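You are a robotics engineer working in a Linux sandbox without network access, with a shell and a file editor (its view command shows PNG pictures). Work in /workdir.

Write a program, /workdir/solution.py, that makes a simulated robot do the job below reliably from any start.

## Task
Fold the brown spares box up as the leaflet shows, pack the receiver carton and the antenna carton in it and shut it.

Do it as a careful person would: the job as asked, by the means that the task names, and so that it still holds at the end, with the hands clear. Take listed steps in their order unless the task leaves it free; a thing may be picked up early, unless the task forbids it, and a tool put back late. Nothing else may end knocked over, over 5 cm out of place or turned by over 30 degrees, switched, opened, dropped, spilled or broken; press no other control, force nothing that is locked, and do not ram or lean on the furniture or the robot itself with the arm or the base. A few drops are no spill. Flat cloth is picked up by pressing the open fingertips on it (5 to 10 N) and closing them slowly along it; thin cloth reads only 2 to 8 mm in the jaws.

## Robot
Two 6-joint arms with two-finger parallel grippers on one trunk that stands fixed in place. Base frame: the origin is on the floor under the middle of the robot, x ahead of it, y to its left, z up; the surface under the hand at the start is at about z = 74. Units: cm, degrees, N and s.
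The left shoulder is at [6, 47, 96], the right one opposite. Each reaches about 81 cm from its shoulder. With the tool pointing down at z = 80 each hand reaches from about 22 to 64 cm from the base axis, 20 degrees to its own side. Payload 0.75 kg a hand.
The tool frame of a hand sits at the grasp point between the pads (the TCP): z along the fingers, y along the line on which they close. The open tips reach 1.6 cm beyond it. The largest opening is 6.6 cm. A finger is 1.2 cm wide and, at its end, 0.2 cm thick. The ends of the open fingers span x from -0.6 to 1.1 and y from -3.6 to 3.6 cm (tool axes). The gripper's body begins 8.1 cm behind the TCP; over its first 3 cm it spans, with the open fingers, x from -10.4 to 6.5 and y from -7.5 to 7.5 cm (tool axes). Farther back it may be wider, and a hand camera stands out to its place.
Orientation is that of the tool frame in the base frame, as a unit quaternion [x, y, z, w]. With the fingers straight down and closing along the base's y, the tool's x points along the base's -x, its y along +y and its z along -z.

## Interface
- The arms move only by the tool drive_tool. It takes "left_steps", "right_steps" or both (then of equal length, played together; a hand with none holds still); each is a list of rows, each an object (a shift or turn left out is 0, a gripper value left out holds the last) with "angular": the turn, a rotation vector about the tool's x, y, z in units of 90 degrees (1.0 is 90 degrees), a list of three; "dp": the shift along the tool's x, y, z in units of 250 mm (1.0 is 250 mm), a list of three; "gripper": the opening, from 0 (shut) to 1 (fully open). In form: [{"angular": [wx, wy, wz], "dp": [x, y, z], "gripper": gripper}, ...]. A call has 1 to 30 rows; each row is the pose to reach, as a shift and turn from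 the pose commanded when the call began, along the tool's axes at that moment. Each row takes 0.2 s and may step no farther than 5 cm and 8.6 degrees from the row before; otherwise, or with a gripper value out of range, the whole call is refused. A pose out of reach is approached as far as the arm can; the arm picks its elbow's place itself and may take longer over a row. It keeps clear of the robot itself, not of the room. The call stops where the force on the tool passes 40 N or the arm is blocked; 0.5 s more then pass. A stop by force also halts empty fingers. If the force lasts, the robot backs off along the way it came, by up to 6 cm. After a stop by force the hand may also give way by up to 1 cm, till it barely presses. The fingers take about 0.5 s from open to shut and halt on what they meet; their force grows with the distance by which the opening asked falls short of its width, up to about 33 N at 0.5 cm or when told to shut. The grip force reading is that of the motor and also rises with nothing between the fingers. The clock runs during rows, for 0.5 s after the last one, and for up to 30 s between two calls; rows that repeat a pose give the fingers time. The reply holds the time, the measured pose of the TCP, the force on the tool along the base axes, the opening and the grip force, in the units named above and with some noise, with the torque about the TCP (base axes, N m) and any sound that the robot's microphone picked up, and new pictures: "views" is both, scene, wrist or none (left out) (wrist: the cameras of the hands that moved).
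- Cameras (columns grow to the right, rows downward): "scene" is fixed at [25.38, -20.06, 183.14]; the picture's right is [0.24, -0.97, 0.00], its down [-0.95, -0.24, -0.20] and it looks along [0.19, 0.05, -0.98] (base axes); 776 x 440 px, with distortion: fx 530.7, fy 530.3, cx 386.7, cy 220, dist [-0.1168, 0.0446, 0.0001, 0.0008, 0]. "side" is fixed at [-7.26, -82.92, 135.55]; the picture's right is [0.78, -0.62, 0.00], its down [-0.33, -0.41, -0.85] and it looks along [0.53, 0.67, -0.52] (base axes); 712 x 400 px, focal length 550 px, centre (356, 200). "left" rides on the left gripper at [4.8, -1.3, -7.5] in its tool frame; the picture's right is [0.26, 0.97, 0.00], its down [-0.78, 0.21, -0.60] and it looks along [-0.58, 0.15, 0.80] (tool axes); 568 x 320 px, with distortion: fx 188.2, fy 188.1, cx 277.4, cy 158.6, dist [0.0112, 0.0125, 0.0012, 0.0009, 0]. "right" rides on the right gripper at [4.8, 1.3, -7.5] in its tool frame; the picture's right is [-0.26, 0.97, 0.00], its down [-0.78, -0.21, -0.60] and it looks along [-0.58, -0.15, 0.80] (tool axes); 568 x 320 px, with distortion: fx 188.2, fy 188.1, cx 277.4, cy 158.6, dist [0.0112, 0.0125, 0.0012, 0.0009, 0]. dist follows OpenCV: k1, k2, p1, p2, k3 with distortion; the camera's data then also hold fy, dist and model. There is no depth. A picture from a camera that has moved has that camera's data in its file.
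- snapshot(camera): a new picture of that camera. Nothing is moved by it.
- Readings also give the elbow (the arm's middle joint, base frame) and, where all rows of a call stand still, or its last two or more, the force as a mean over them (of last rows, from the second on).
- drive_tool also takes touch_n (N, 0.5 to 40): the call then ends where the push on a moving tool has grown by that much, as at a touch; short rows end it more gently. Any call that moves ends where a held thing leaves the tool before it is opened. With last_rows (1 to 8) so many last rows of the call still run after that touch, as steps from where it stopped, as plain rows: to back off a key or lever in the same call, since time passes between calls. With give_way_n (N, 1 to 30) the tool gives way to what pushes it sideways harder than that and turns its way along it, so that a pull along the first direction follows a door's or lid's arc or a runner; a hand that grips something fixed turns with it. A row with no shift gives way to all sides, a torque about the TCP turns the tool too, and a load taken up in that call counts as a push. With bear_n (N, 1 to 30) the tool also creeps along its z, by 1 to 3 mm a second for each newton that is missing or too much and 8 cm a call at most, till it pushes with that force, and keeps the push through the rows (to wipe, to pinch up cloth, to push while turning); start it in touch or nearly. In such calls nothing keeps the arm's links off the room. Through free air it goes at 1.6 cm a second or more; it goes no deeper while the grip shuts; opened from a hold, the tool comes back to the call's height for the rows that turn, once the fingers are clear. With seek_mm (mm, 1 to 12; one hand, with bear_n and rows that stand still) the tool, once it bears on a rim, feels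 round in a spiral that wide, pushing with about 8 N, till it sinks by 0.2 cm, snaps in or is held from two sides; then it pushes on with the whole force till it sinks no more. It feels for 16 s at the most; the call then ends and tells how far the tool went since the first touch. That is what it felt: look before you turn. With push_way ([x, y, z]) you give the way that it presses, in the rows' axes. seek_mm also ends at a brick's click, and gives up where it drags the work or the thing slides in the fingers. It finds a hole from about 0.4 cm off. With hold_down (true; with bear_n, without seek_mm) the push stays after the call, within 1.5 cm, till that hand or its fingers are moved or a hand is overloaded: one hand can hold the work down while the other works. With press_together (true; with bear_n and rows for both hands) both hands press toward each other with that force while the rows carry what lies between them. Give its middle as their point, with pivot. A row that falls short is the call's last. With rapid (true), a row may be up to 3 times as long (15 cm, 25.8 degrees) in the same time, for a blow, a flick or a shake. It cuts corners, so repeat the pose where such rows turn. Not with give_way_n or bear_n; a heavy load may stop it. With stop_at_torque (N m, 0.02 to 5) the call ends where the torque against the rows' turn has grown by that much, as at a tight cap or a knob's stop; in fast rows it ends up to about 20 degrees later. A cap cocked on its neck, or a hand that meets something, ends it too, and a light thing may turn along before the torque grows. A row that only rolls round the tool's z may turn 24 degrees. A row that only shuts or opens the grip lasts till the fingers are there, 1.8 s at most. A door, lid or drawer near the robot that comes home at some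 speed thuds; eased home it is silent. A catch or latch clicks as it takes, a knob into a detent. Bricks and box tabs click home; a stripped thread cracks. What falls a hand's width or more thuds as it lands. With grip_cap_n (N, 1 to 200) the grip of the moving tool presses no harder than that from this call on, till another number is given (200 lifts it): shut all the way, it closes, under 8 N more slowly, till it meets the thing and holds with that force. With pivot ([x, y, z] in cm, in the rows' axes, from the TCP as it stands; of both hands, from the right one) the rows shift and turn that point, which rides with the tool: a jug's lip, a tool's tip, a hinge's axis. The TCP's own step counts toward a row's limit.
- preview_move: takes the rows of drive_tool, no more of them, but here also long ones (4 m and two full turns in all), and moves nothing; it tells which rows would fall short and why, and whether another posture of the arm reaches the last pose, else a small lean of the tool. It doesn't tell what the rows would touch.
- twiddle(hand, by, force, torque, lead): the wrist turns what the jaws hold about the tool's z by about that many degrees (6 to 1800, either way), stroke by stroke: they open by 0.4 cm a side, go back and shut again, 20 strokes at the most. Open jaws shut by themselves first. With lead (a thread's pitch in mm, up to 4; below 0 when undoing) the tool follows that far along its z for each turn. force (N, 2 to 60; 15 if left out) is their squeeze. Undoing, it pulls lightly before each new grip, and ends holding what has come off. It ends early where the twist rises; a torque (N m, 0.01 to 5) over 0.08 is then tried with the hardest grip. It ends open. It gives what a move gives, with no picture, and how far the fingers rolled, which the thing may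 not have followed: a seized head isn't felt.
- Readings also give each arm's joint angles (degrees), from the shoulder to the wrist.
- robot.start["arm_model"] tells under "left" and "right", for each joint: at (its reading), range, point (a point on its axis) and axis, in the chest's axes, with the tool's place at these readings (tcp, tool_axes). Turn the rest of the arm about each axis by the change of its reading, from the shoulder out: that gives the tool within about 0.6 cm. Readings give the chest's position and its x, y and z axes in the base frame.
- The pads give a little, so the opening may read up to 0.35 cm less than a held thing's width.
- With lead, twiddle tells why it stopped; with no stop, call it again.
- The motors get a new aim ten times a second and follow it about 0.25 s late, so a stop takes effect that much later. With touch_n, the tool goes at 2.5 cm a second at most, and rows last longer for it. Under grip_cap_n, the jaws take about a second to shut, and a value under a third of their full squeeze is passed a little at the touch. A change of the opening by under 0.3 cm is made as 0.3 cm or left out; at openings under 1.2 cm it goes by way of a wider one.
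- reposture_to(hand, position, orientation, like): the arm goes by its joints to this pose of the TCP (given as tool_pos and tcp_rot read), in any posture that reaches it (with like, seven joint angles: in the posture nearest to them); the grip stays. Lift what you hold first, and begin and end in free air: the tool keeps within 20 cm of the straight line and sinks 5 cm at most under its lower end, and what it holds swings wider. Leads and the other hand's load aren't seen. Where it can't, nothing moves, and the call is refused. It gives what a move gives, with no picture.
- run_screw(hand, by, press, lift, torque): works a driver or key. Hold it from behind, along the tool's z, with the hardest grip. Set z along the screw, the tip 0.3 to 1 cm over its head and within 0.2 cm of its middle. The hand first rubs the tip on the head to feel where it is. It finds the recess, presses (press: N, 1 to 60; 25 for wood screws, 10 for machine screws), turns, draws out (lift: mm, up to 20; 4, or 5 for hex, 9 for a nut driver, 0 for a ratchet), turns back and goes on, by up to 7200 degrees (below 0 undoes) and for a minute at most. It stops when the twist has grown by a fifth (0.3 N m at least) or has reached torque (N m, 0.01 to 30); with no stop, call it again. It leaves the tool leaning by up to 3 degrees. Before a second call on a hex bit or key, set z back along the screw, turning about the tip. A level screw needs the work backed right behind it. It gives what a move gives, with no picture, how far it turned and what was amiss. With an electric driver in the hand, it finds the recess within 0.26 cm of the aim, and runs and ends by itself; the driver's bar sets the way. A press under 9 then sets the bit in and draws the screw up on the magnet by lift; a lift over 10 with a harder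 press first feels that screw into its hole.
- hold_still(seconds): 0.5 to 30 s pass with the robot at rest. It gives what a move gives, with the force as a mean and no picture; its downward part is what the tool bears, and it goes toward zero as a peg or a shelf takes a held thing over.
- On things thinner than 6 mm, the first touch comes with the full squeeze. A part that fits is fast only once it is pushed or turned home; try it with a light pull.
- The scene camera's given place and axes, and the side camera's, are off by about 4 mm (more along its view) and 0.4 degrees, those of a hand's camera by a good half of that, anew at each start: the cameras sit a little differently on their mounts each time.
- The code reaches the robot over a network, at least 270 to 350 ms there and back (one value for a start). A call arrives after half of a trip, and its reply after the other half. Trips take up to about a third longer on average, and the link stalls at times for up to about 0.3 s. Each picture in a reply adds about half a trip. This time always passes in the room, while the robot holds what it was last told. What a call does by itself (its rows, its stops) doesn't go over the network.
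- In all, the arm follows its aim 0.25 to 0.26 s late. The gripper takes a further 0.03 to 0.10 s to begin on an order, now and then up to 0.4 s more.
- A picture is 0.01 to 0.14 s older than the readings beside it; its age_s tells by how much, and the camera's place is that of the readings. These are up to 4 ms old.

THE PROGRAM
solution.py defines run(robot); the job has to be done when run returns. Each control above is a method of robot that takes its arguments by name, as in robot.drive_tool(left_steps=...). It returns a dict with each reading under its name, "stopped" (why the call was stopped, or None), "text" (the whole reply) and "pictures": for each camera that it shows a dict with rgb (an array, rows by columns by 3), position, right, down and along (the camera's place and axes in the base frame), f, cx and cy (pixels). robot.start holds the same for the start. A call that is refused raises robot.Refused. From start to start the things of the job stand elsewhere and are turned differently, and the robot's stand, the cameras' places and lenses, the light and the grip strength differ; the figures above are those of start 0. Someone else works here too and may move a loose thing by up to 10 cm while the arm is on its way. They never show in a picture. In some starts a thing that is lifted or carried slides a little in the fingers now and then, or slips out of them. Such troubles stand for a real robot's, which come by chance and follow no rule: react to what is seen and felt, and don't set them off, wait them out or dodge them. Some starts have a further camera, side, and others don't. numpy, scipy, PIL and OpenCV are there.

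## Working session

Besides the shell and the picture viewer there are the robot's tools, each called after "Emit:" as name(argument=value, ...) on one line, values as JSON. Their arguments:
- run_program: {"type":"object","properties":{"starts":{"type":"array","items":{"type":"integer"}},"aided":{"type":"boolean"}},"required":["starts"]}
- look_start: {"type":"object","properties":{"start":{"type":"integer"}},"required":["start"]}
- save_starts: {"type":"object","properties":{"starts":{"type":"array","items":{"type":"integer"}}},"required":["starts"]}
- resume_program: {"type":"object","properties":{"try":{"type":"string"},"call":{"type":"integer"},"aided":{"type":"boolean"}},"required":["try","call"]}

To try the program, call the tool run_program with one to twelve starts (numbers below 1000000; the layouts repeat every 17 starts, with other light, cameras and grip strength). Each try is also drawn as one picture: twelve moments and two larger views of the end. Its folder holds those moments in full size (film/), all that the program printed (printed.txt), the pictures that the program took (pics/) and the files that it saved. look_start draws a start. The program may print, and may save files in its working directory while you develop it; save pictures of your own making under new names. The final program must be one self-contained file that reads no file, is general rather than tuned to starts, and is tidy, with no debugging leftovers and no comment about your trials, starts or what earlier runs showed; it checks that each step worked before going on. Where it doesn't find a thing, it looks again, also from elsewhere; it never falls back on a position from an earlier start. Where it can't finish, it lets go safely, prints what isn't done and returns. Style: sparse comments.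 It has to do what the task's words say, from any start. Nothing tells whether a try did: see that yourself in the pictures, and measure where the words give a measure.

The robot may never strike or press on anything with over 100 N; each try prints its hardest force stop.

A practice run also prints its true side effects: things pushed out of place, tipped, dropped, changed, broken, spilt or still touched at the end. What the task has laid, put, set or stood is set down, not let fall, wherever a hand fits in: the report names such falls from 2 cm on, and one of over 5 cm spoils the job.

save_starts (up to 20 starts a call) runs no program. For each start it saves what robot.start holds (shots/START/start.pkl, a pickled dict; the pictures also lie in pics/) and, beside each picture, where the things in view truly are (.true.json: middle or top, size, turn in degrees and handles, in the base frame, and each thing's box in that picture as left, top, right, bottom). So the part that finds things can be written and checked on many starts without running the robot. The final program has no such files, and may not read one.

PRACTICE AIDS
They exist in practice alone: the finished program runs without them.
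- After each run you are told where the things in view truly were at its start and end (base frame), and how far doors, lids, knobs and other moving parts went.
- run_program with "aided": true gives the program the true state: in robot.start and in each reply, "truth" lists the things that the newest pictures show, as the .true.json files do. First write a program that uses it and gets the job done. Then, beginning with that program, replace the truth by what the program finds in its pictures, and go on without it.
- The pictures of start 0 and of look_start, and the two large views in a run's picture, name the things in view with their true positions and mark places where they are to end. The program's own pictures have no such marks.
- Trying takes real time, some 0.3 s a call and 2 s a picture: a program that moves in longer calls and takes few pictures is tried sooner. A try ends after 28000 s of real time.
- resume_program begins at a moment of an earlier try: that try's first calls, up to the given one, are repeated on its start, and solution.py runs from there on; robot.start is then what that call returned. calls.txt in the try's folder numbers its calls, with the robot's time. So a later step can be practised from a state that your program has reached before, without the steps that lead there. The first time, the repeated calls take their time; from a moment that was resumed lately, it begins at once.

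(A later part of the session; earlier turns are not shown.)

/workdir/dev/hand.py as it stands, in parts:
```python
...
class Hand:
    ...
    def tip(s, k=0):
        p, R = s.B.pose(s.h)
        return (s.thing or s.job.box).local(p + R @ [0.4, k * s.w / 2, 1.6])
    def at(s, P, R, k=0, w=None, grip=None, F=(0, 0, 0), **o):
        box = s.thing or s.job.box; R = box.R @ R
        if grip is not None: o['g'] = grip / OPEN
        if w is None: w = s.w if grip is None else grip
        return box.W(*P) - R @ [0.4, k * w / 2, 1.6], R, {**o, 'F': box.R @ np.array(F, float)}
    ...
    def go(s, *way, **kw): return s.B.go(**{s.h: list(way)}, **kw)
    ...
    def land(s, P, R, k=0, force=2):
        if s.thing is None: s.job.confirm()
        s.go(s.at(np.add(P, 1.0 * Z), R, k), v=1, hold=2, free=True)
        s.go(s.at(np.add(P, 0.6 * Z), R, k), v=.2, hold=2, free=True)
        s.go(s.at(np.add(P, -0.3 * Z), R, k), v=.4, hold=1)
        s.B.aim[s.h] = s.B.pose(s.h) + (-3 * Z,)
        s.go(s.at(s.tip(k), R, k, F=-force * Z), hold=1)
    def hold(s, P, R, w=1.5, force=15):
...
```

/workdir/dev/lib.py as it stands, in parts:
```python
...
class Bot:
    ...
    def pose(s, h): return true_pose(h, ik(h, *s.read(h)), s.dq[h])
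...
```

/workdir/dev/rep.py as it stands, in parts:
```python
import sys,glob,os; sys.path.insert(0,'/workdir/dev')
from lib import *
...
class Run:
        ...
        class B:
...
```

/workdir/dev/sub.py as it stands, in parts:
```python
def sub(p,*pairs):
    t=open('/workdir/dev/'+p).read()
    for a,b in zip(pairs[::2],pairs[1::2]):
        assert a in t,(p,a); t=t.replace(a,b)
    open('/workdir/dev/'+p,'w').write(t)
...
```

```bash
cd /workdir && sed -n 200,463p dev/job.py
```

```text
            H.go(H.at(P, ori(a), -k, H.w, grip=w - 1.4 if a == 30 else None, F=N), w=3, hold=1, grip_cap_n=11 if a < 24 else 8)
            log.append((H.w, H.squeeze)) #D
            if H.squeeze < 1.5: break
        peek(s, H.h, f'rolled {H.tip(-k) - start} {log}') #D
        P = H.tip(-k)
        H.go(H.at(P, ori(a), -k, F=-3 * Z, n=3), H.at(P + 0.6 * Z, ori(a), -k, grip=OPEN, n=2), hold=1)
        H.go(H.at(P + 3 * Z - out, ori(a - 10), -k), H.at(P + 7 * Z, ori(0), -k), v=1.5, grip_cap_n=200)
        if a < 36: raise Stopped('the card slipped out of the pinch')
    def side(s, u):
        s.place_box(s.inner_x if u < 0 else WORK_X, SIDES_Y)
        if s.angle(('side', u)) < 25:
            s.pinch(s.R, (13.85 * u, 4), (u, 0), [TO_FRONT, TO_LID], 5.7); s.box.fold['side', u] = 19; s.look()
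        H = s.R; k = -u; R = lean(0, 15, TO_LID); y = 3
        s.L.hold((0, -6, CARD), lean(0, -35, TO_FRONT), force=18)
        def way(a):
            r = 5.7 if a < 90 else 4.4; drop = 1.3 * (a < 90)
            return (u * (8.15 + r * cd(a) + .15 * sd(a)), y, 0.15 + r * sd(a) - .15 * cd(a) - drop)
        H.travel(*H.at((u * 14.6, y, 7), R, k, grip=OPEN))
        H.go(H.at((u * 14.6, y, 0.6), R, k), v=1.5, hold=2, free=True)
        H.go(H.at(way(17), R, k, F=-5 * u * X), v=.5, hold=2)
        H.go(*[H.at(way(a), R, k, F=-5 * u * X) for a in (30, 45, 60)], v=.6, hold=1)
        H.go(H.at(way(80), R, k), H.at(way(90), R, k), H.at(way(105), R, k), v=1, hold=1, free=True)
        peek(s, H.h, f'mid {H.tip(k) - way(105)}') #D
        H.go(H.at(way(120), R, k), v=1, hold=1, free=True)
        for _ in range(3): H.go(H.at(way(134), R, k), hold=2, free=True)
        s.B.call('hold_still', seconds=3)
        peek(s, H.h, f'over {H.tip(k) - way(134)}') #D
        H.go(*[H.at(way(a), R, k) for a in (120, 105, 90)], H.at((u * 10.7, y, 4.8), R, k), H.at((u * 10.7, y, 8), R, k), v=1.5)
        s.expect([('side', u)], 74)
    def start_inner(s):
        s.place_box(WORK_X - 0.5, FRONT_Y)
        s.pinch(s.L, (0, -20.6), (0, -1), [AHEAD], 5.7); s.box.fold['inner'] = 15; s.look()
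    def ear(s, H, u, v, start, top):
        side = 89 if start else 74; R = lean(-u * max(0, (top - 150) + (side - 85)), 40 * v, (v, 0))
        def way(a, off=0.45, t=0.9):
            r = np.interp(a, [90, 148], [5.2, 4.6])
            e = r * cd(a) + off * sd(a); n = r * sd(a) - off * cd(a)
            return np.array([u * (8.15 + t * cd(side) - n * sd(side)), v * (8.35 + e), max(1.1, 0.15 + t * sd(side) + n * cd(side))])
        P = way(start, 2.6); first = lean(-12 * u, 40 * v, (v, 0))
        H.travel(*H.at(P - 7 * first[:, 2], first, grip=0)); H.go(H.at(P, first), v=1.5, hold=1, free=True)
        H.go(*[H.at(way(a), R if a else first) for a in range(start, top - 10, 15)], v=1, hold=1, free=True)
        H.go(H.at(way(top), R), hold=3, free=True)
        peek(s, H.h, f'ear {H.tip() - way(top)}') #D
        H.go(*[H.at(way(a), R) for a in (145, 130, 115, 100, 85, 70)], H.at(way(70) + 6 * Z, R), v=1.5)
    def ears(s, v):
        if v > 0: H = s.R; s.L.hold((0, -4, CARD), lean(0, -35))
        else: H = s.L; s.R.hold((0, 11.5, CARD), lean(0, 25))
        for u in (1, -1):
            if s.angle(('ear', u, v)) < 60: s.ear(H, u, v, 0, 146)
        s.expect([('ear', u, v) for u in (1, -1)], 79)
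    def raise_front(s):
        H = s.L; k = -1; way = lambda *angles: front_point(*angles) + 3 * X; R = lean(0, -50)
        s.R.hold((0, 3, CARD), lean(0, 25, TO_LID), 0, 12)
        H.travel(*H.at((3, -22, 7), R, k, grip=0)); H.go(H.at((3, -22, 0.7), R, k), v=1.5, hold=2, free=True)
        H.go(H.at((3, -19.3, 0.7), R, k), *[H.at(way(*a), R, k) for a in ((15, 3, 20), (30, 4, 22), (45, 5, 23), (65, 6, 24), (82, 6, 24))], v=.8, hold=1, free=True)
        peek(s, H.h, 'up') #D
        H.go(*[H.at(way(*a), R, k) for a in ((65, 3, 18), (45, 0, 14), (30, 0, 14))], v=1.5, hold=1, free=True)
        s.R.lift(8); s.box.fold.update(front=39, inner=16)
        peek(s, H.h, 'rest') #D
    def front(s):
        H = s.L; R = lean(0, -42); way = lambda *angles, **more: H.at(front_point(*angles, 2.8) + GRIP_X * X, R, -1, **more)
        if s.angle('inner') > 45: raise Stopped('the inner wall is bent out of shape')
        s.raise_front(); s.brace()
        H.go(way(30, 0, 14, grip=0), way(42, 0, 14), way(55, 3, 18), way(62, 4, 20, grip=6, n=8), way(75, 6, 24, w=6), way(89, 9, 28, w=6), v=.8, hold=1, free=True)
        peek(s, H.h, 'up') #D
        H.go(way(90, 25, 36, n=6), hold=1)
        s.box.fold.update(front=40, top=25, inner=90); s.roll()
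        if not s.B.heard('click'): s.seat_tabs()
        s.R.lift(6); s.R.park()
        for w in (2, 3, 5): H.go(H.at((GRIP_X, -9.4 + w / 2, 1.5), lean(0, 0), grip=w, n=2), hold=1)
        peek(s, H.h, f'open {H.w} {H.tip()} {H.squeeze}') #D
        H.lift(8)
        if not s.B.heard('click'): raise Stopped('the tabs did not click')
        s.box.fold.update({('side', u): 89 for u in (1, -1)}, front=90, top=88, inner=92)
        s.box.fold.update({('ear', u, -1): 90 for u in (1, -1)}); s.expect(['front'], 90)
    def brace(s):
        """Holds both sides upright by drawing the back ears together under the right hand's fingers."""
        H = s.R; R = lean(0, 60, TO_FRONT); at = lambda z, **more: H.at((0, 4.2, z), R, **more)
        stroke = (5.6, 6.6, 3), (5.2, 6.6, 6), (4.9, 5.8, 7), (4.6, 5.0, 8), (4.3, 4.2, 10), (4.2, 3.5, 12), (4.1, 2.9, 13), (4.0, 2.5, 14)
        H.travel(*at(11, grip=OPEN)); H.go(at(7.5), v=0.7, hold=2, free=True)
        peek(s, H.h, f'above {H.tip()}') #D
        H.go(*[at(z, grip=w, F=-f * Z, n=n) for z, w, f in stroke for n in (3, 2)], hold=1)
        peek(s, H.h, f'braced {H.tip()} {H.w} {H.squeeze}') #D
    def straddle(s, b, c, d, tilt, **more):
        """The left hand's pose with one fingertip on the inner wall and the other outside the upright front wall."""
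        P = front_point(89.5, b, c, d)
        return s.L.at(P + GRIP_X * X, lean(0, -tilt), -1, grip=min((P[1] + 9.0) / cd(tilt), 6), **more)
    def roll(s):
        """Rolls the inner wall over the ears and squeezes it to the front wall."""
        H = s.L
        for pose in (50, 40, 2.8, 40), (72, 42, 2.8, 25), (85, 45, 3.4, 10), (88, 48, 4.4, 3), (88, 55, 5, 0):
            H.go(s.straddle(*pose, n=6), hold=1)
        peek(s, H.h, f'rolled {H.tip(-1) - front_point(89.5, *pose[:3])} {H.w} {H.squeeze}') #D
        for w in (3.6, 2.9, 2.2, 1.5, 0.9, 0, 0):
            H.go(H.at((GRIP_X, -8.85 + max(w, 1) / 2, 2), lean(0, 0), grip=w, n=2), hold=2)
        peek(s, H.h, f'shut {H.w} {H.tip()} {H.squeeze}') #D
        s.box = s.box.moved((H.tip()[1] + 8.35) * Y)
    def seat_tabs(s):
        """While the left hand keeps the wall shut and strokes it downward, the right hand presses on its top till the tabs click."""
        L, H = s.L, s.R.on(s.box); R = lean(36, 18, TO_FRONT); P = np.array([4.8, -8.1, 6.3])
        H.lift(5); H.travel(*H.at(P + Z - 8 * R[:, 2], R, grip=0)); H.land(P, R, force=8); P, Q = H.tip(), L.tip()
        peek(s, H.h, f'landed {P} {Q}') #D
        for force in 18, 24, 28, 28:
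            L.go(L.at(Q, lean(0, 0), grip=0, w=1), hold=3, grip_cap_n=8)
            s.B.go(left=[L.at(Q - 0.5 * Z, lean(0, 0), F=-12 * Z)], right=[H.at(P, R, F=-force * Z)], hold=6)
            peek(s, H.h, f'pressed {H.tip()} {s.B.last["right_wrist_force"]} {L.tip()} {s.B.last["left_wrist_force"]} {L.squeeze}') #D
            if s.B.heard('click'): break
            L.go(L.at(L.tip(), lean(0, 0), grip=0, w=1), hold=3, grip_cap_n=200); Q = L.tip()
            peek(s, L.h, f'squeezed {L.w} {L.squeeze}') #D
        H.lift(1); H.back_off(8)
    def steady(s, force=10): s.L.hold((0, -7.3, 6.0), lean(0, -50), 0, force)
    def square_ears(s):
        s.steady()
        for u in (1, -1): s.ear(s.R, u, 1, 55, 162)
        s.expect([('ear', u, 1) for u in (1, -1)], 89)
    def start_flap(s):
        s.place_box(s.inner_x, LID_Y)
        s.pinch(s.R, (0, 35.6), (0, 1), [AHEAD], 4.9); s.box.fold['flap'] = 21; s.look()
    def back(s):
        if s.tries: s.square_ears()
        if s.tries > 1: s.start_flap()
        H = s.R; R = lean(0, 50); k = 1; way = lid_point; s.steady()
        H.travel(*H.at((0, 37, 7), R, k, grip=0)); H.go(H.at((0, 37, 0.7), R, k), v=1.5, hold=2, free=True)
        H.go(H.at((0, 34, 0.7), R, k), *[H.at(way(a, 3, c=22, r=3), R, k) for a in (8, 16, 24, 32)], v=1.2, hold=1, free=True)
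        H.go(*[H.at(way(a, 3, c=22, r=3), R, k) for a in range(40, 97, 8)], v=2, hold=1, free=True)
        seen = likeliest([Sight(s.eyes.take('scene'), s.edge)], s.box, [dict(back=88, lid=12), dict(back=14, lid=80), dict(back=0, lid=0)])
        tell(s, f"up {seen.fold.get('back')}") #D
        H.go(*[H.at(way(a, 3, c=22, r=3), R, k) for a in range(88, 23, -8)], v=2.5, hold=1, free=True)
        P = H.tip(k); H.go(H.at(P + 5 * Y, R, k), H.at(P + 5 * Y + 12 * Z, R, k))
        R = lean(0, 0); inside = lambda a: way(a, 0, 8) + 0.3 * Z
        H.go(H.at(inside(45) + 14 * Z, R), H.at(inside(45) + 4 * Z, R), *[H.at(inside(a), R) for a in (45, 30, 15, 6)], v=2, hold=1, free=True)
        H.land(inside(0), R, force=6); H.lift(12); s.look()
        if seen.fold.get('back') != 88: raise Stopped('the back wall did not rise')
    def over(s, hinge, out, jaw, top, tilt, span=4.9):
        H = s.R; out = np.array([*out, 0.]); k = np.sign(np.dot(out[:2], jaw)); R = lean(0, tilt, jaw); hinge = np.array([*hinge, 0.15])
        def way(a):
            r = span if a < 90 else span - 1.1
            return hinge + (r * cd(a) + .15 * sd(a)) * out + (r * sd(a) - .15 * cd(a) - 1.1 * (a < 90) + 0.3 * (a < 20)) * Z
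        P = hinge + (span + 0.8) * out
        H.travel(*H.at(P + 7 * Z, R, k, grip=OPEN))
        H.go(H.at(P + 0.45 * Z, R, k), v=1.5, hold=2, free=True)
        H.go(H.at(way(17), R, k, F=-5 * out), v=.5, hold=2)
        H.go(*[H.at(way(a), R, k, F=-5 * out) for a in (30, 45, 60)], v=.6, hold=1)
        H.go(*[H.at(way(a), R, k) for a in np.arange(80, top - 4, 12)], v=1, hold=1, free=True)
        for _ in range(2): H.go(H.at(way(top), R, k), hold=2, free=True)
        peek(s, H.h, f'over {H.tip(k) - way(top)}') #D
        H.go(*[H.at(way(a), R, k) for a in np.arange(top - 15, spring_back(top) - 16, -15)], v=1.5)
        H.go(H.at(H.tip(k) + 0.7 * out, R, k), H.at(H.tip(k) + 0.7 * out + 5 * Z, R, k), v=1.5)
    def hold_lid(s): s.L.hold((0, 16.5, CARD), lean(0, -31, TO_FRONT), force=18)
    def wing(s, u):
        s.place_box(s.inner_x if u < 0 else WORK_X, LID_Y)
        if s.angle(('wing', u)) < 25:
            s.pinch(s.R, (12.6 * u, 24), (u, 0), [TO_FRONT, TO_LID][::-u], 4.9); s.box.fold['wing', u] = 20; s.look()
        s.hold_lid(); s.over((7.7 * u, 24), (u, 0), TO_LID, 160, 15); s.expect([('wing', u)], 91)
    def flap(s):
        if s.angle('flap') < 10 and s.tries > 1: s.start_flap()
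        s.hold_lid(); s.over((0, 30.7), (0, 1), AHEAD, 107, 0)
        s.R.go(s.R.at((0, 40, 9), lean(0, 0)), hold=2)
        close = Sight(s.eyes.take('right'), s.edge); s.box.fold['flap'] = 55; s.look()
        fits = [(close.misfit(s.box.moved(d * Y).folded({'flap': a})), a) for a in (0, 20, 45, 50, 55) for d in (-0.4, 0, 0.4)]
        s.box.fold['flap'] = min(fits)[1]
        tell(s, f"flap {s.angle('flap')} {np.int32(np.min(np.reshape(fits, (5, 3, 2))[..., 0], 1) - min(fits)[0])}") #D
        if s.angle('flap') < 40: raise Stopped('the flap did not stay folded')
    def pack(s, name):
        at = lambda y: s.box.moved(y * Y); seat = SEATS[name]
        if not s.in_box(s.fetch(name)):
            s.carry(at(-16), LOW); s.confirm(); s.carry(at(-16), HIGH)
        s.carry(at(seat), HIGH); s.set_down(at(seat), CARD); s.look()
        c, score = search_carton(s.sight.view, name, s.box, 8); del s.cartons[name]
        t = true_state(s.B.last)[2].get(name + ' carton'); dbg('  carton', s.box.local(c.c), c.yaw, score, t and (s.box.local(t['centre']), t['yaw'] - s.box.yaw, t['tilt'])) #D
        if score < 0.25 or np.linalg.norm(c.c - at(seat).c) > 2: raise Stopped(f'the {name} carton is not in its place')
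    def rear(s):
        """Lifts the lid by its flap till the back wall stands, and lets it down to where it now rests."""
        H = s.R; R = lean(0, 50); way = lambda t: H.at(lid_point(min(t, 90), max(t - 90, 3), c=62, r=2), R, 1)
        H.travel(*H.at((0, 36, 7), R, 1, grip=0)); H.go(H.at((0, 35, 1.5), R, 1), v=1.5, hold=2, free=True)
        H.go(*map(way, range(0, 33, 8)), v=1.2, hold=1, free=True)
        H.go(*map(way, range(40, 105, 8)), v=2, hold=2, free=True)
        peek(s, 'scene', 'up') #D
        H.go(*map(way, range(96, 19, -8)), v=2, hold=1, free=True)
        peek(s, 'scene', 'rest') #D
    def take_lid(s):
        """Raises the lid from behind, and cups its crease: one fingertip on the lid, the other behind the back wall."""
        H = s.R; way = lambda a, b, d, tilt=55, **more: H.at(lid_point(a, b, d), lean(0, tilt), 1, **more)
        if s.angle('back') + s.angle('lid') < 35: s.rear()
        else: H.travel(*way(22, 0, 19, grip=0))
        H.go(way(16, 0, 18), way(16, 0, 13), v=2, hold=1, free=True)
        H.go(*[way(a, a / 6, 12.5) for a in range(20, 91, 10)], v=2, hold=1, free=True)
        peek(s, 'scene', 'up') #D
        H.go(way(90, 28, 10, 45), way(90, 32, 5.2, 35), v=1.5, hold=1, free=True)
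        peek(s, 'scene', 'bent') #D
        H.go(s.cup(50), s.cup(40), s.cup(28), v=.4, hold=2, free=True)
    def cup(s, phi, **more):
        P = lid_point(89, 91 - phi, 5.2)
        return s.R.at(P, lean(0, 35), 1, grip=min((8.95 - P[1]) / cd(35), OPEN), **more)
    def watch_lid(s, lids, flaps):
        """Measures the box, its lid and its flap while the right hand holds them."""
        sight = Sight(s.eyes.take('scene'), s.edge); box = s.box.folded(dict(back=90, lid=np.mean(lids), flap=flaps[0]))
        if likeliest([sight], box, [dict(back=a, lid=b) for a in (10, 30, 50) for b in (5, 20, 40)], 30) is not box: raise Stopped('the lid slipped off the finger')
        for _ in range(2):
            box = sight.find(box, 2, 2)[0]
            box = likeliest([sight], box, [dict(lid=a, flap=c) for a in lids for c in flaps])
        s.box = box
        s.B.log[-1][2]['box'] = vars(s.box.folded({})); tell(s, f"watch {s.angle('lid')} {s.angle('flap')}") #D
    def tuck(s):
        """One left finger leads the flap's edge over the front wall and into the tray, while the right hand lowers the lid."""
        L, R = s.L, s.R; horn = lambda y, z, **more: L.at((0, y, z), lean(0, -27), -1, grip=3.2, **more)
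        R.go(s.cup(24), v=.3, hold=2, free=True)
        L.go(horn(-15, 8.6), hold=2, free=True)
        s.watch_lid(range(58, 76, 3), [55])
        s.B.go(left=[horn(-12, 8.6)], right=[s.cup(24)], v=1, hold=2, free=True)
        L.go(horn(-10.9, 8.5), horn(-9.9, 7.6), horn(-8.9, 6.9), horn(-7.4, 6.6, F=2 * Y), v=.5, hold=2)
        peek(s, 'scene', f'horn {L.tip(-1)}') #D
        s.B.go(left=[horn(-7.3, 5.2, F=Y, n=7)], right=[s.cup(13, n=7)], hold=2)
        peek(s, 'scene', f'in {L.tip(-1)}') #D
        R.go(s.cup(7), v=.2, hold=2)
        peek(s, 'scene', f'in {L.tip(-1)}') #D
        L.go(horn(-8.1, 6.4), horn(-9.5, 7.2), v=.4); L.go(horn(-17, 8.6), v=2)
        s.watch_lid(range(68, 90, 4), [90, 55, 35])
        return s.angle('flap') > 70
    def shut(s):
        L, R = s.L, s.R; s.box.fold['flap'] = 57
        s.steady(); s.take_lid()
        L.lift(1); L.go(L.at((0, -13.5, 7.8), lean(0, -45)), v=1.5)
        if not any(s.tuck() for _ in range(3)): raise Stopped('the flap did not go in')
        T = lean(0, -15)
        L.go(L.at((0, -14, 14), T, grip=0), L.at((0, -6, 11), T), hold=1, free=True); L.go(L.at((0, -6.3, 6.0), T, F=-2 * Z), v=.3, hold=3)
        peek(s, 'scene', f'shut {L.tip()}') #D
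        R.go(R.at(R.tip() + [0, 3, 4], lean(0, 35), grip=OPEN)); R.park(); L.lift(5); L.park()
        s.B.call('hold_still', seconds=3); s.box.fold.update(back=90, lid=90, flap=90); s.look('back', 'lid')
        if min(s.angle('back'), s.angle('lid')) < 85: raise Stopped('the lid sprang open')
    def steps(s):
        return [('find the blank', s.look), ('learn the arms\' errors', s.calibrate, 2),
                ('put the receiver carton aside', s.put_aside, 'receiver'), ('put the antenna carton aside', s.put_aside, 'antenna'),
                ('lay the blank square', s.lay_out), ('learn the arms\' errors', s.calibrate, 1),
                ('fold the far side up', s.side, -1), ('fold the near side up', s.side, 1), ('start the inner wall', s.start_inner),
                ('fold the back ears in', s.ears, 1), ('fold the front ears in', s.ears, -1), ('roll the front wall over', s.front),
                ('square the back ears', s.square_ears), ('start the flap', s.start_flap),
                ('fold the back wall up', s.back), ('fold the far wing in', s.wing, -1), ('fold the near wing in', s.wing, 1), ('fold the flap in', s.flap),
                ('pack the receiver carton', s.pack, 'receiver'), ('pack the antenna carton', s.pack, 'antenna'), ('shut the lid', s.shut)]
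    def attempt(s, what, step, *args):
        for s.tries in range(4):
            try:
                if s.tries:
                    s.recover(); s.look(*[k for k in PANELS if k not in ('base', 'top', 'flap')])
                    dbg('  believed', {nick(k): a for k, a in s.box.fold.items()}) #D
                step(*args)
                return True
            except Stopped as why:
                print(f'Trouble ({what}): {why}')
                dbg(f'!! [{len(s.B.log) - 1}] {why}'); peek(s, 'scene') #D
        return False
def run(robot):
    job = Job(robot); steps = job.steps()
    first = unstash(job) #D
    for i, step in enumerate(steps):
        if i < first: continue #D
        stash(job, i); dbg(f'== [{len(job.B.log) - 1}] {step[0]}'); job.B.save() #D
        if not job.attempt(*step):
            print('Not done:', ', '.join(what for what, *_ in steps[i:]))
            try: job.recover()
            except Stopped as why: print('The hands could not be parked:', why)
            break
        if i == LAST: break #D
    job.B.save() #D
```

```bash
cd /workdir && python3 - <<'E'
import sys; sys.path.insert(0,'/workdir/dev')
from sub import sub, redo
sub('dev/hand.py', """        s.B.aim[s.h] = s.B.pose(s.h) + (-3 * Z,)
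        s.go(s.at(s.tip(k), R, k, F=-force * Z), hold=1)""", """        s.B.aim[s.h] = s.B.pose(s.h) + (-3 * Z,)
        s.go(*[s.at(s.tip(k), R, k, F=-f * Z) for f in (3, force)], hold=1)""")
E
cat dev/sub.py; python3 dev/brief.py 064_start27 'shut the lid' | cut -c1-220; cat dev/fl.py dev/rep.py
```

```text
def sub(p,*pairs):
    t=open('/workdir/dev/'+p).read()
    for a,b in zip(pairs[::2],pairs[1::2]):
        assert a in t,(p,a); t=t.replace(a,b)
    open('/workdir/dev/'+p,'w').write(t)
def redo(p,name,text):
    import re
    t=open('/workdir/dev/'+p).read(); ind=re.match(' *',text)[0]
    m=re.search(r'^%sdef %s\(.*?(?=^ {0,%d}\S|\Z)'%(ind,name,len(ind)),t,re.S|re.M); assert m,name
    open('/workdir/dev/'+p,'w').write(t[:m.start()]+text+t[m.end():])
#### /workdir/runs/064_start27
== [676] shut the lid
[687] up (38.7,8.8,178) d(0.2,-0.4,-0) bac=90 fla=68
[689] rest (38.7,8.8,178) d(0.2,-0.4,-0) fla=55
[692] up (38.7,8.8,178) d(0.2,-0.4,-0) 
[694] bent (38.7,8.8,178) d(0.2,-0.4,-0) lid=28
[700] watch 65.5 55 (38.6,9.1,178) d(0.3,-0.6,0) lid=62 fla=53
[703] horn [-0.1 -7.57 6.54] (38.7,9.1,178) d(0.2,-0.6,0) fla=102
[705] in [-0.19 -7.2 5.23] (38.8,9.2,178) d(0.1,-0.7,0) lid=66 fla=110
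[707] in [-0.23 -7.22 5.15] (38.8,9.4,178) d(0.1,-0.9,0) fla=112
[710] watch 80 90 (38.8,9.5,179) d(0.4,-0.6,0) bac=88 lid=78 fla=64
[713] shut [ 0.16 -6.02 6.27] (38.9,9.4,179) d(0.3,-0.5,0) lid=91 fla=-2
[719] look 0.69 bac:90 lid:80 (38.9,9.4,179) d(0.5,-1.1,-0) lid=58 fla=14
!! [719] the lid sprang open
[720] (38.9,9.4,179) d(0.5,-1.1,-0) 
[721] look 0.82 (38.9,9.4,179) d(0.5,-1.1,-1) 
  believed {'SF': 89, 'SN': 89, 'inn': 92, 'ENb': 89, 'EFb': 89, 'ENf': 90, 'EFf': 90, 'fro': 90, 'top': 88, 'fla': 90, 'WF': 91, 'WN': 91, 'bac': 90, 'lid': 80}
[731] up (38.9,9.4,179) d(0.5,-1.1,-1) bac=82
[733] bent (38.9,9.4,179) d(0.5,-1.1,-1) 
[739] watch 64 55 (38.9,9.4,179) d(0.2,-1.0,0) bac=85 lid=68
[742] horn [-0.42 -7.87 6.54] (39.0,9.4,178) d(0.1,-1.0,-1) bac=89 lid=57 fla=96
[744] in [-0.17 -7.54 5.17] (39.0,9.9,179) d(0.1,-1.5,0) lid=61 fla=109
[746] in [-0.17 -7.51 5.16] (39.0,9.9,179) d(0.1,-1.5,0) lid=68 fla=112
[749] watch 80 55 (39.0,9.9,180) d(0.4,-0.9,0) bac=86 lid=76 fla=62
[752] watch 67 55 (39.0,9.9,180) d(0.2,-1.0,-0) lid=71
[755] horn [-0.01 -7.55 6.51] (39.1,10.0,180) d(0.1,-1.1,-0) lid=67 fla=100
[757] in [ 0.09 -7.32 5.13] (39.1,9.6,181) d(0.1,-0.7,1) lid=70
[759] in [ 0.04 -7.3 5.07] (39.2,9.6,180) d(-0.0,-0.6,-0) fla=103
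[762] watch 80 55 (39.2,9.8,181) d(0.4,-1.0,0) lid=75 fla=62
[765] watch 64 55 (39.2,9.8,181) d(0.2,-1.2,1) lid=66
[768] horn [-0.26 -7.43 6.45] (39.2,9.9,181) d(0.2,-1.3,1) fla=101
[770] in [-0.23 -7.24 5.05] (39.4,10.0,181) d(0.0,-1.4,1) lid=69 fla=109
[772] in [-0.22 -7.23 5.02] (39.4,10.0,181) d(0.0,-1.4,1) lid=71 fla=111
[775] watch 76 55 (39.4,10.0,181) d(0.4,-1.0,0) lid=74 fla=64
!! [775] the flap did not go in
[776] (39.4,10.0,181) d(0.4,-1.0,0) 
[785] look 0.80 (39.4,10.1,181) d(0.5,-1.2,-0) lid=60
  believed {'SF': 89, 'SN': 80, 'inn': 92, 'ENb': 89, 'EFb': 89, 'ENf': 90, 'EFf': 90, 'fro': 90, 'top': 88, 'fla': 55, 'WF': 91, 'WN': 91, 'bac': 90, 'lid': 76}
  [787] confirm 0.79 0.75
[795] up (39.5,7.1,181) d(0.5,1.8,-0) bac=82 lid=56
[797] bent (39.5,7.1,181) d(0.5,1.8,-0) 
[803] watch 73 55 (39.7,7.4,181) d(0.1,-0.4,-1) bac=90 lid=86 fla=42
[806] horn [ 0.05 -7.14 6.58] (39.6,6.2,182) d(0.3,0.8,0) bac=88 lid=89 fla=37
!! [807] stopped in row 9 (right hand): the force on the tool passed its limit at 40 N (the readings are from after the stop)
[808] (39.7,6.0,181) d(0.2,1.0,-1) fla=33
[817] look 0.82 (39.7,4.7,182) d(0.6,-1.1,1) fla=54
  believed {'SF': 89, 'SN': 80, 'inn': 92, 'ENb': 89, 'EFb': 89, 'ENf': 90, 'EFf': 90, 'fro': 90, 'top': 88, 'fla': 55, 'WF': 91, 'WN': 91, 'bac': 90, 'lid': 73}
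  [819] confirm 0.59 0.30
!! [819] the box was moved
[820] (40.0,3.1,182) d(0.3,0.5,1) lid=54 fla=62
import sys,glob; sys.path.insert(0,'/workdir/dev')
from lib import *
L=pickle.load(open(sorted(glob.glob('/workdir/runs/%s*/log.pkl'%sys.argv[1]))[0],'rb'))
h=sys.argv[2]; a,b=int(sys.argv[3]),int(sys.argv[4])
for i,(n,ar,r,cmd,aim,dq) in enumerate(L):
    if not a<=i<=b or h+'_tool_pos' not in r or n=='snapshot': continue
    q=ik(h,np.array(r[h+'_tool_pos']),Rot.from_quat(r[h+'_tcp_rot']).as_matrix()); p,R=true_pose(h,q,np.append(dq[h],[0,0,0])[:9]); w=r[h+'_grip_width']
    t=[p+R@[.4,k*w/2,1.6]-[0,0,74] for k in (-1,1)]
    print(i,'tips',*t,'err',p-aim[h][0],np.round(rvec(R@aim[h][1].T),1),'F',np.round(r.get(h+'_mean force',r[h+'_wrist_force'])),'ask',np.round(aim[h][2]),'w',w,r[h+'_grasp_force'],(r['stopped'] or '')[:200])
import sys,glob,os; sys.path.insert(0,'/workdir/dev')
from lib import *
import lib
from util import loadpic
lib.dbg=print
class Run:
    def __init__(s,name):
        s.dir=sorted(glob.glob(f'/workdir/runs/{name}*'))[0]; s.L=L=pickle.load(open(s.dir+'/log.pkl','rb'))
        files=[f for f in glob.glob(s.dir+'/pics/*.png') if not f.split('/')[-1].startswith('000')]
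        files.sort(key=lambda f:int(f.split('/')[-1].split('_')[0]))
        idx=[(j,c) for j,e in enumerate(L) if e[0]!='start' for c in e[2]['cams']]
        s.pics=dict((j,(c,f)) for (j,c),f in zip(idx,files[len(files)-len(idx):])); s.last=[]; last={}
        for e in L: last={**last,**e[2]}; s.last.append(last)
        s.states={j:pickle.loads(e[2]['state']) for j,e in enumerate(L) if 'state' in e[2]}
    def error(s,j): return {c:np.append(e,[0,0,0])[:len(SPREAD[c])] for c,e in s.states[max([k for k in s.states if k<=j] or [min(s.states)])][4].items()}
    def view(s,j,error=None):
        c,f=s.pics[j]; assert c in f; last=s.last[j]
        class B:
            def call(s,*a,**k): return {'pictures':{c:loadpic(f)}}
            def read(s,h): return np.array(last[h+'_tool_pos']),Rot.from_quat(last[h+'_tcp_rot']).as_matrix()
        E=Eyes(B()); E.error=error or s.error(j); return E.take(c)
    def truth(s,j):
        b,f,_=true_state(s.L[j][2]); return b and Blank(*b['centre'][:2],b['yaw']%360,f)
    def box(s,j):
        k=max(i for i in range(j+1) if 'box' in s.L[i][2]); return Blank(**s.L[k][2]['box'])
def tile(ims,cols,out='/workdir/a.png'):
    h=max(i.shape[0] for i in ims); w=max(i.shape[1] for i in ims); M=np.zeros((h*((len(ims)+cols-1)//cols),w*cols,3),np.uint8)
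    for j,im in enumerate(ims): M[j//cols*h:j//cols*h+im.shape[0],j%cols*w:j%cols*w+im.shape[1]]=im
    cv2.imwrite(out,M[...,::-1])
def wire(v,box,s=1.4,tag=''):
    im=cv2.resize(v.rgb.astype(np.uint8),None,fx=s,fy=s,interpolation=cv2.INTER_CUBIC)
    if box:
        F=box.frames()
        for k,(R,t) in F.items():
            P=BORDERS[k][:,0]@R.T+t; ok=box.depth(v.p,P,F,k)>0.99
            for q in v.project(P[ok]): cv2.circle(im,tuple(np.int32((q+.5)*s-.5)),1,(255,0,255),-1)
    cv2.putText(im,tag,(5,18),0,.6,(255,0,255),2); return im
def crop(v,box,s=2.4,tag='',draw=False,c=(0,8,0),hw=(85,130)):
    im=wire(v,box if draw else None,s); c=np.int32(v.project(box.W(*c))*s); h,w=int(hw[0]*s),int(hw[1]*s)
    im=im[max(c[1]-h,0):c[1]+h,max(c[0]-w,0):c[0]+w].copy(); cv2.putText(im,tag,(5,18),0,.6,(255,0,255),2); return im
if __name__=='__main__':
    # rep.py RUN cols [w]call...   (w: draw believed box with true folds)
    r=Run(sys.argv[1]); ims=[]
    for a in sys.argv[3:]:
        j=int(a.strip('w')); v=r.view(j); b=r.box(j); t=r.truth(j)
        if t: b.fold={**b.fold,**t.fold}
        ims.append(crop(v,b,2.2,str(j),'w' in a) if v.cam=='scene' else wire(v,b if 'w' in a else None,1.0+0.4*('w' in a),str(j)))
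    tile(ims,int(sys.argv[2]))Traceback (most recent call last):
  File "<stdin>", line 3, in <module>
  File "/workdir/dev/sub.py", line 2, in sub
    t=open('/workdir/dev/'+p).read()
      ~~~~^^^^^^^^^^^^^^^^^^^
FileNotFoundError: [Errno 2] No such file or directory: '/workdir/dev/dev/hand.py'
```

```bash
cd /workdir && for r in 061_start46 062_start23 062_start18 063_start26 064_start22; do echo $r; python3 dev/brief.py $r 'shut the lid' | cut -c1-200; done
```

```text
061_start46
#### /workdir/runs/061_start46
== [764] shut the lid
[775] up bac=90 lid=12 fla=70
[777] rest fla=58
[780] up 
[782] bent ENb=90 lid=27
[788] watch 64 55 lid=60
[791] horn [ 0.01 -7.6 6.46] lid=64 fla=101
[793] in [-0.2 -7.33 5.18] (38.8,9.7,177) d(-0.3,-0.6,-0) lid=68 fla=109
[795] in [-0.19 -7.34 5.14] (38.8,9.8,177) d(-0.3,-0.7,-0) lid=72 fla=111
[798] watch 78.0 90 lid=77 fla=97
[801] shut [ 0.23 -6.2 5.79] bac=88 lid=93 fla=87
[807] look 0.90 bac:90 lid:90 (38.8,9.8,177) d(0.1,-0.4,0) 
062_start23
#### /workdir/runs/062_start23
== [810] shut the lid
[821] up bac=90 lid=12 fla=69
[823] rest fla=55
[826] up 
[828] bent lid=28
[834] watch 61 55 (38.7,8.6,179) d(0.1,0.4,0) lid=63
[837] horn [-0.05 -7.84 6.43] lid=65 fla=98
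[839] in [-0.02 -7.49 5.12] lid=69 fla=105
[841] in [-0.02 -7.46 5.09] lid=74 fla=107
[844] watch 78.0 90 (38.9,9.1,180) d(0.1,0.4,0) lid=78 fla=97
[847] shut [ 0.15 -6.23 5.75] (38.9,9.1,180) d(0.1,0.4,0) bac=88 lid=93 fla=86
[853] look 0.94 bac:90 lid:90 (38.9,9.1,180) 
062_start18
#### /workdir/runs/062_start18
== [766] shut the lid
[777] up bac=90 lid=13 fla=70
[779] rest fla=56
[782] up 
[784] bent lid=28
[790] watch 64 55 lid=64
[793] horn [ 0.01 -7.58 6.5 ] fla=103
[795] in [ 0.04 -7.22 5.18] lid=68 fla=109
[797] in [ 0.04 -7.21 5.11] lid=72
[800] watch 76 90 lid=79 fla=96
[803] shut [ 0.2 -6.24 5.91] lid=92 fla=88
[809] look 0.85 bac:90 lid:90 (39.4,8.6,176) 
063_start26
#### /workdir/runs/063_start26
== [676] shut the lid
[687] up bac=90 lid=14 fla=67
[689] rest fla=56
[692] up 
[694] bent EFb=90 lid=32
[700] watch 61 55 lid=60 fla=50
[703] horn [-0.11 -7.63 6.49] (39.2,9.4,177) d(-0.4,-0.0,-0) lid=66 fla=104
[705] in [-0.24 -7.33 5.41] (39.4,9.6,177) d(-0.6,-0.2,-0) lid=70 fla=109
[707] in [-0.21 -7.34 5.29] (39.5,9.6,177) d(-0.7,-0.3,-0) lid=72
[710] watch 80 90 bac=88 lid=82 fla=94
[713] shut [ 0.2 -6.31 5.95] lid=92 fla=87
[719] look 0.98 bac:90 lid:90 (39.5,9.6,177) 
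064_start22
#### /workdir/runs/064_start22
== [600] shut the lid
[611] up (40.1,8.2,183) d(-0.6,-0.0,0) lid=10 fla=72
[613] rest (40.1,8.2,183) d(-0.6,-0.0,0) fla=56
[616] up (40.2,8.2,183) d(-0.7,0.0,0) lid=12
[618] bent (40.2,8.2,183) d(-0.7,0.0,0) lid=26
[624] watch 65.5 55 (40.2,8.4,183) d(-0.6,-0.3,0) lid=62
[627] horn [-0.01 -7.54 6.33] (40.2,8.4,183) d(-0.6,-0.3,0) fla=104
[629] in [ 0.1 -7.33 5. ] (40.3,8.4,183) d(-0.7,-0.3,0) lid=69 fla=107
[631] in [ 0.1 -7.29 4.98] (40.3,8.4,183) d(-0.7,-0.3,0) lid=72 fla=110
[634] watch 76 90 (40.3,8.4,183) d(-0.5,-0.2,-1) bac=88 lid=79 fla=95
[637] shut [ 0.17 -6.22 6.01] (40.3,8.4,183) d(-0.5,-0.2,-1) lid=92 fla=87
[643] look 0.98 bac:90 lid:90 (40.3,8.4,183) d(-0.6,-0.2,-0) 
```

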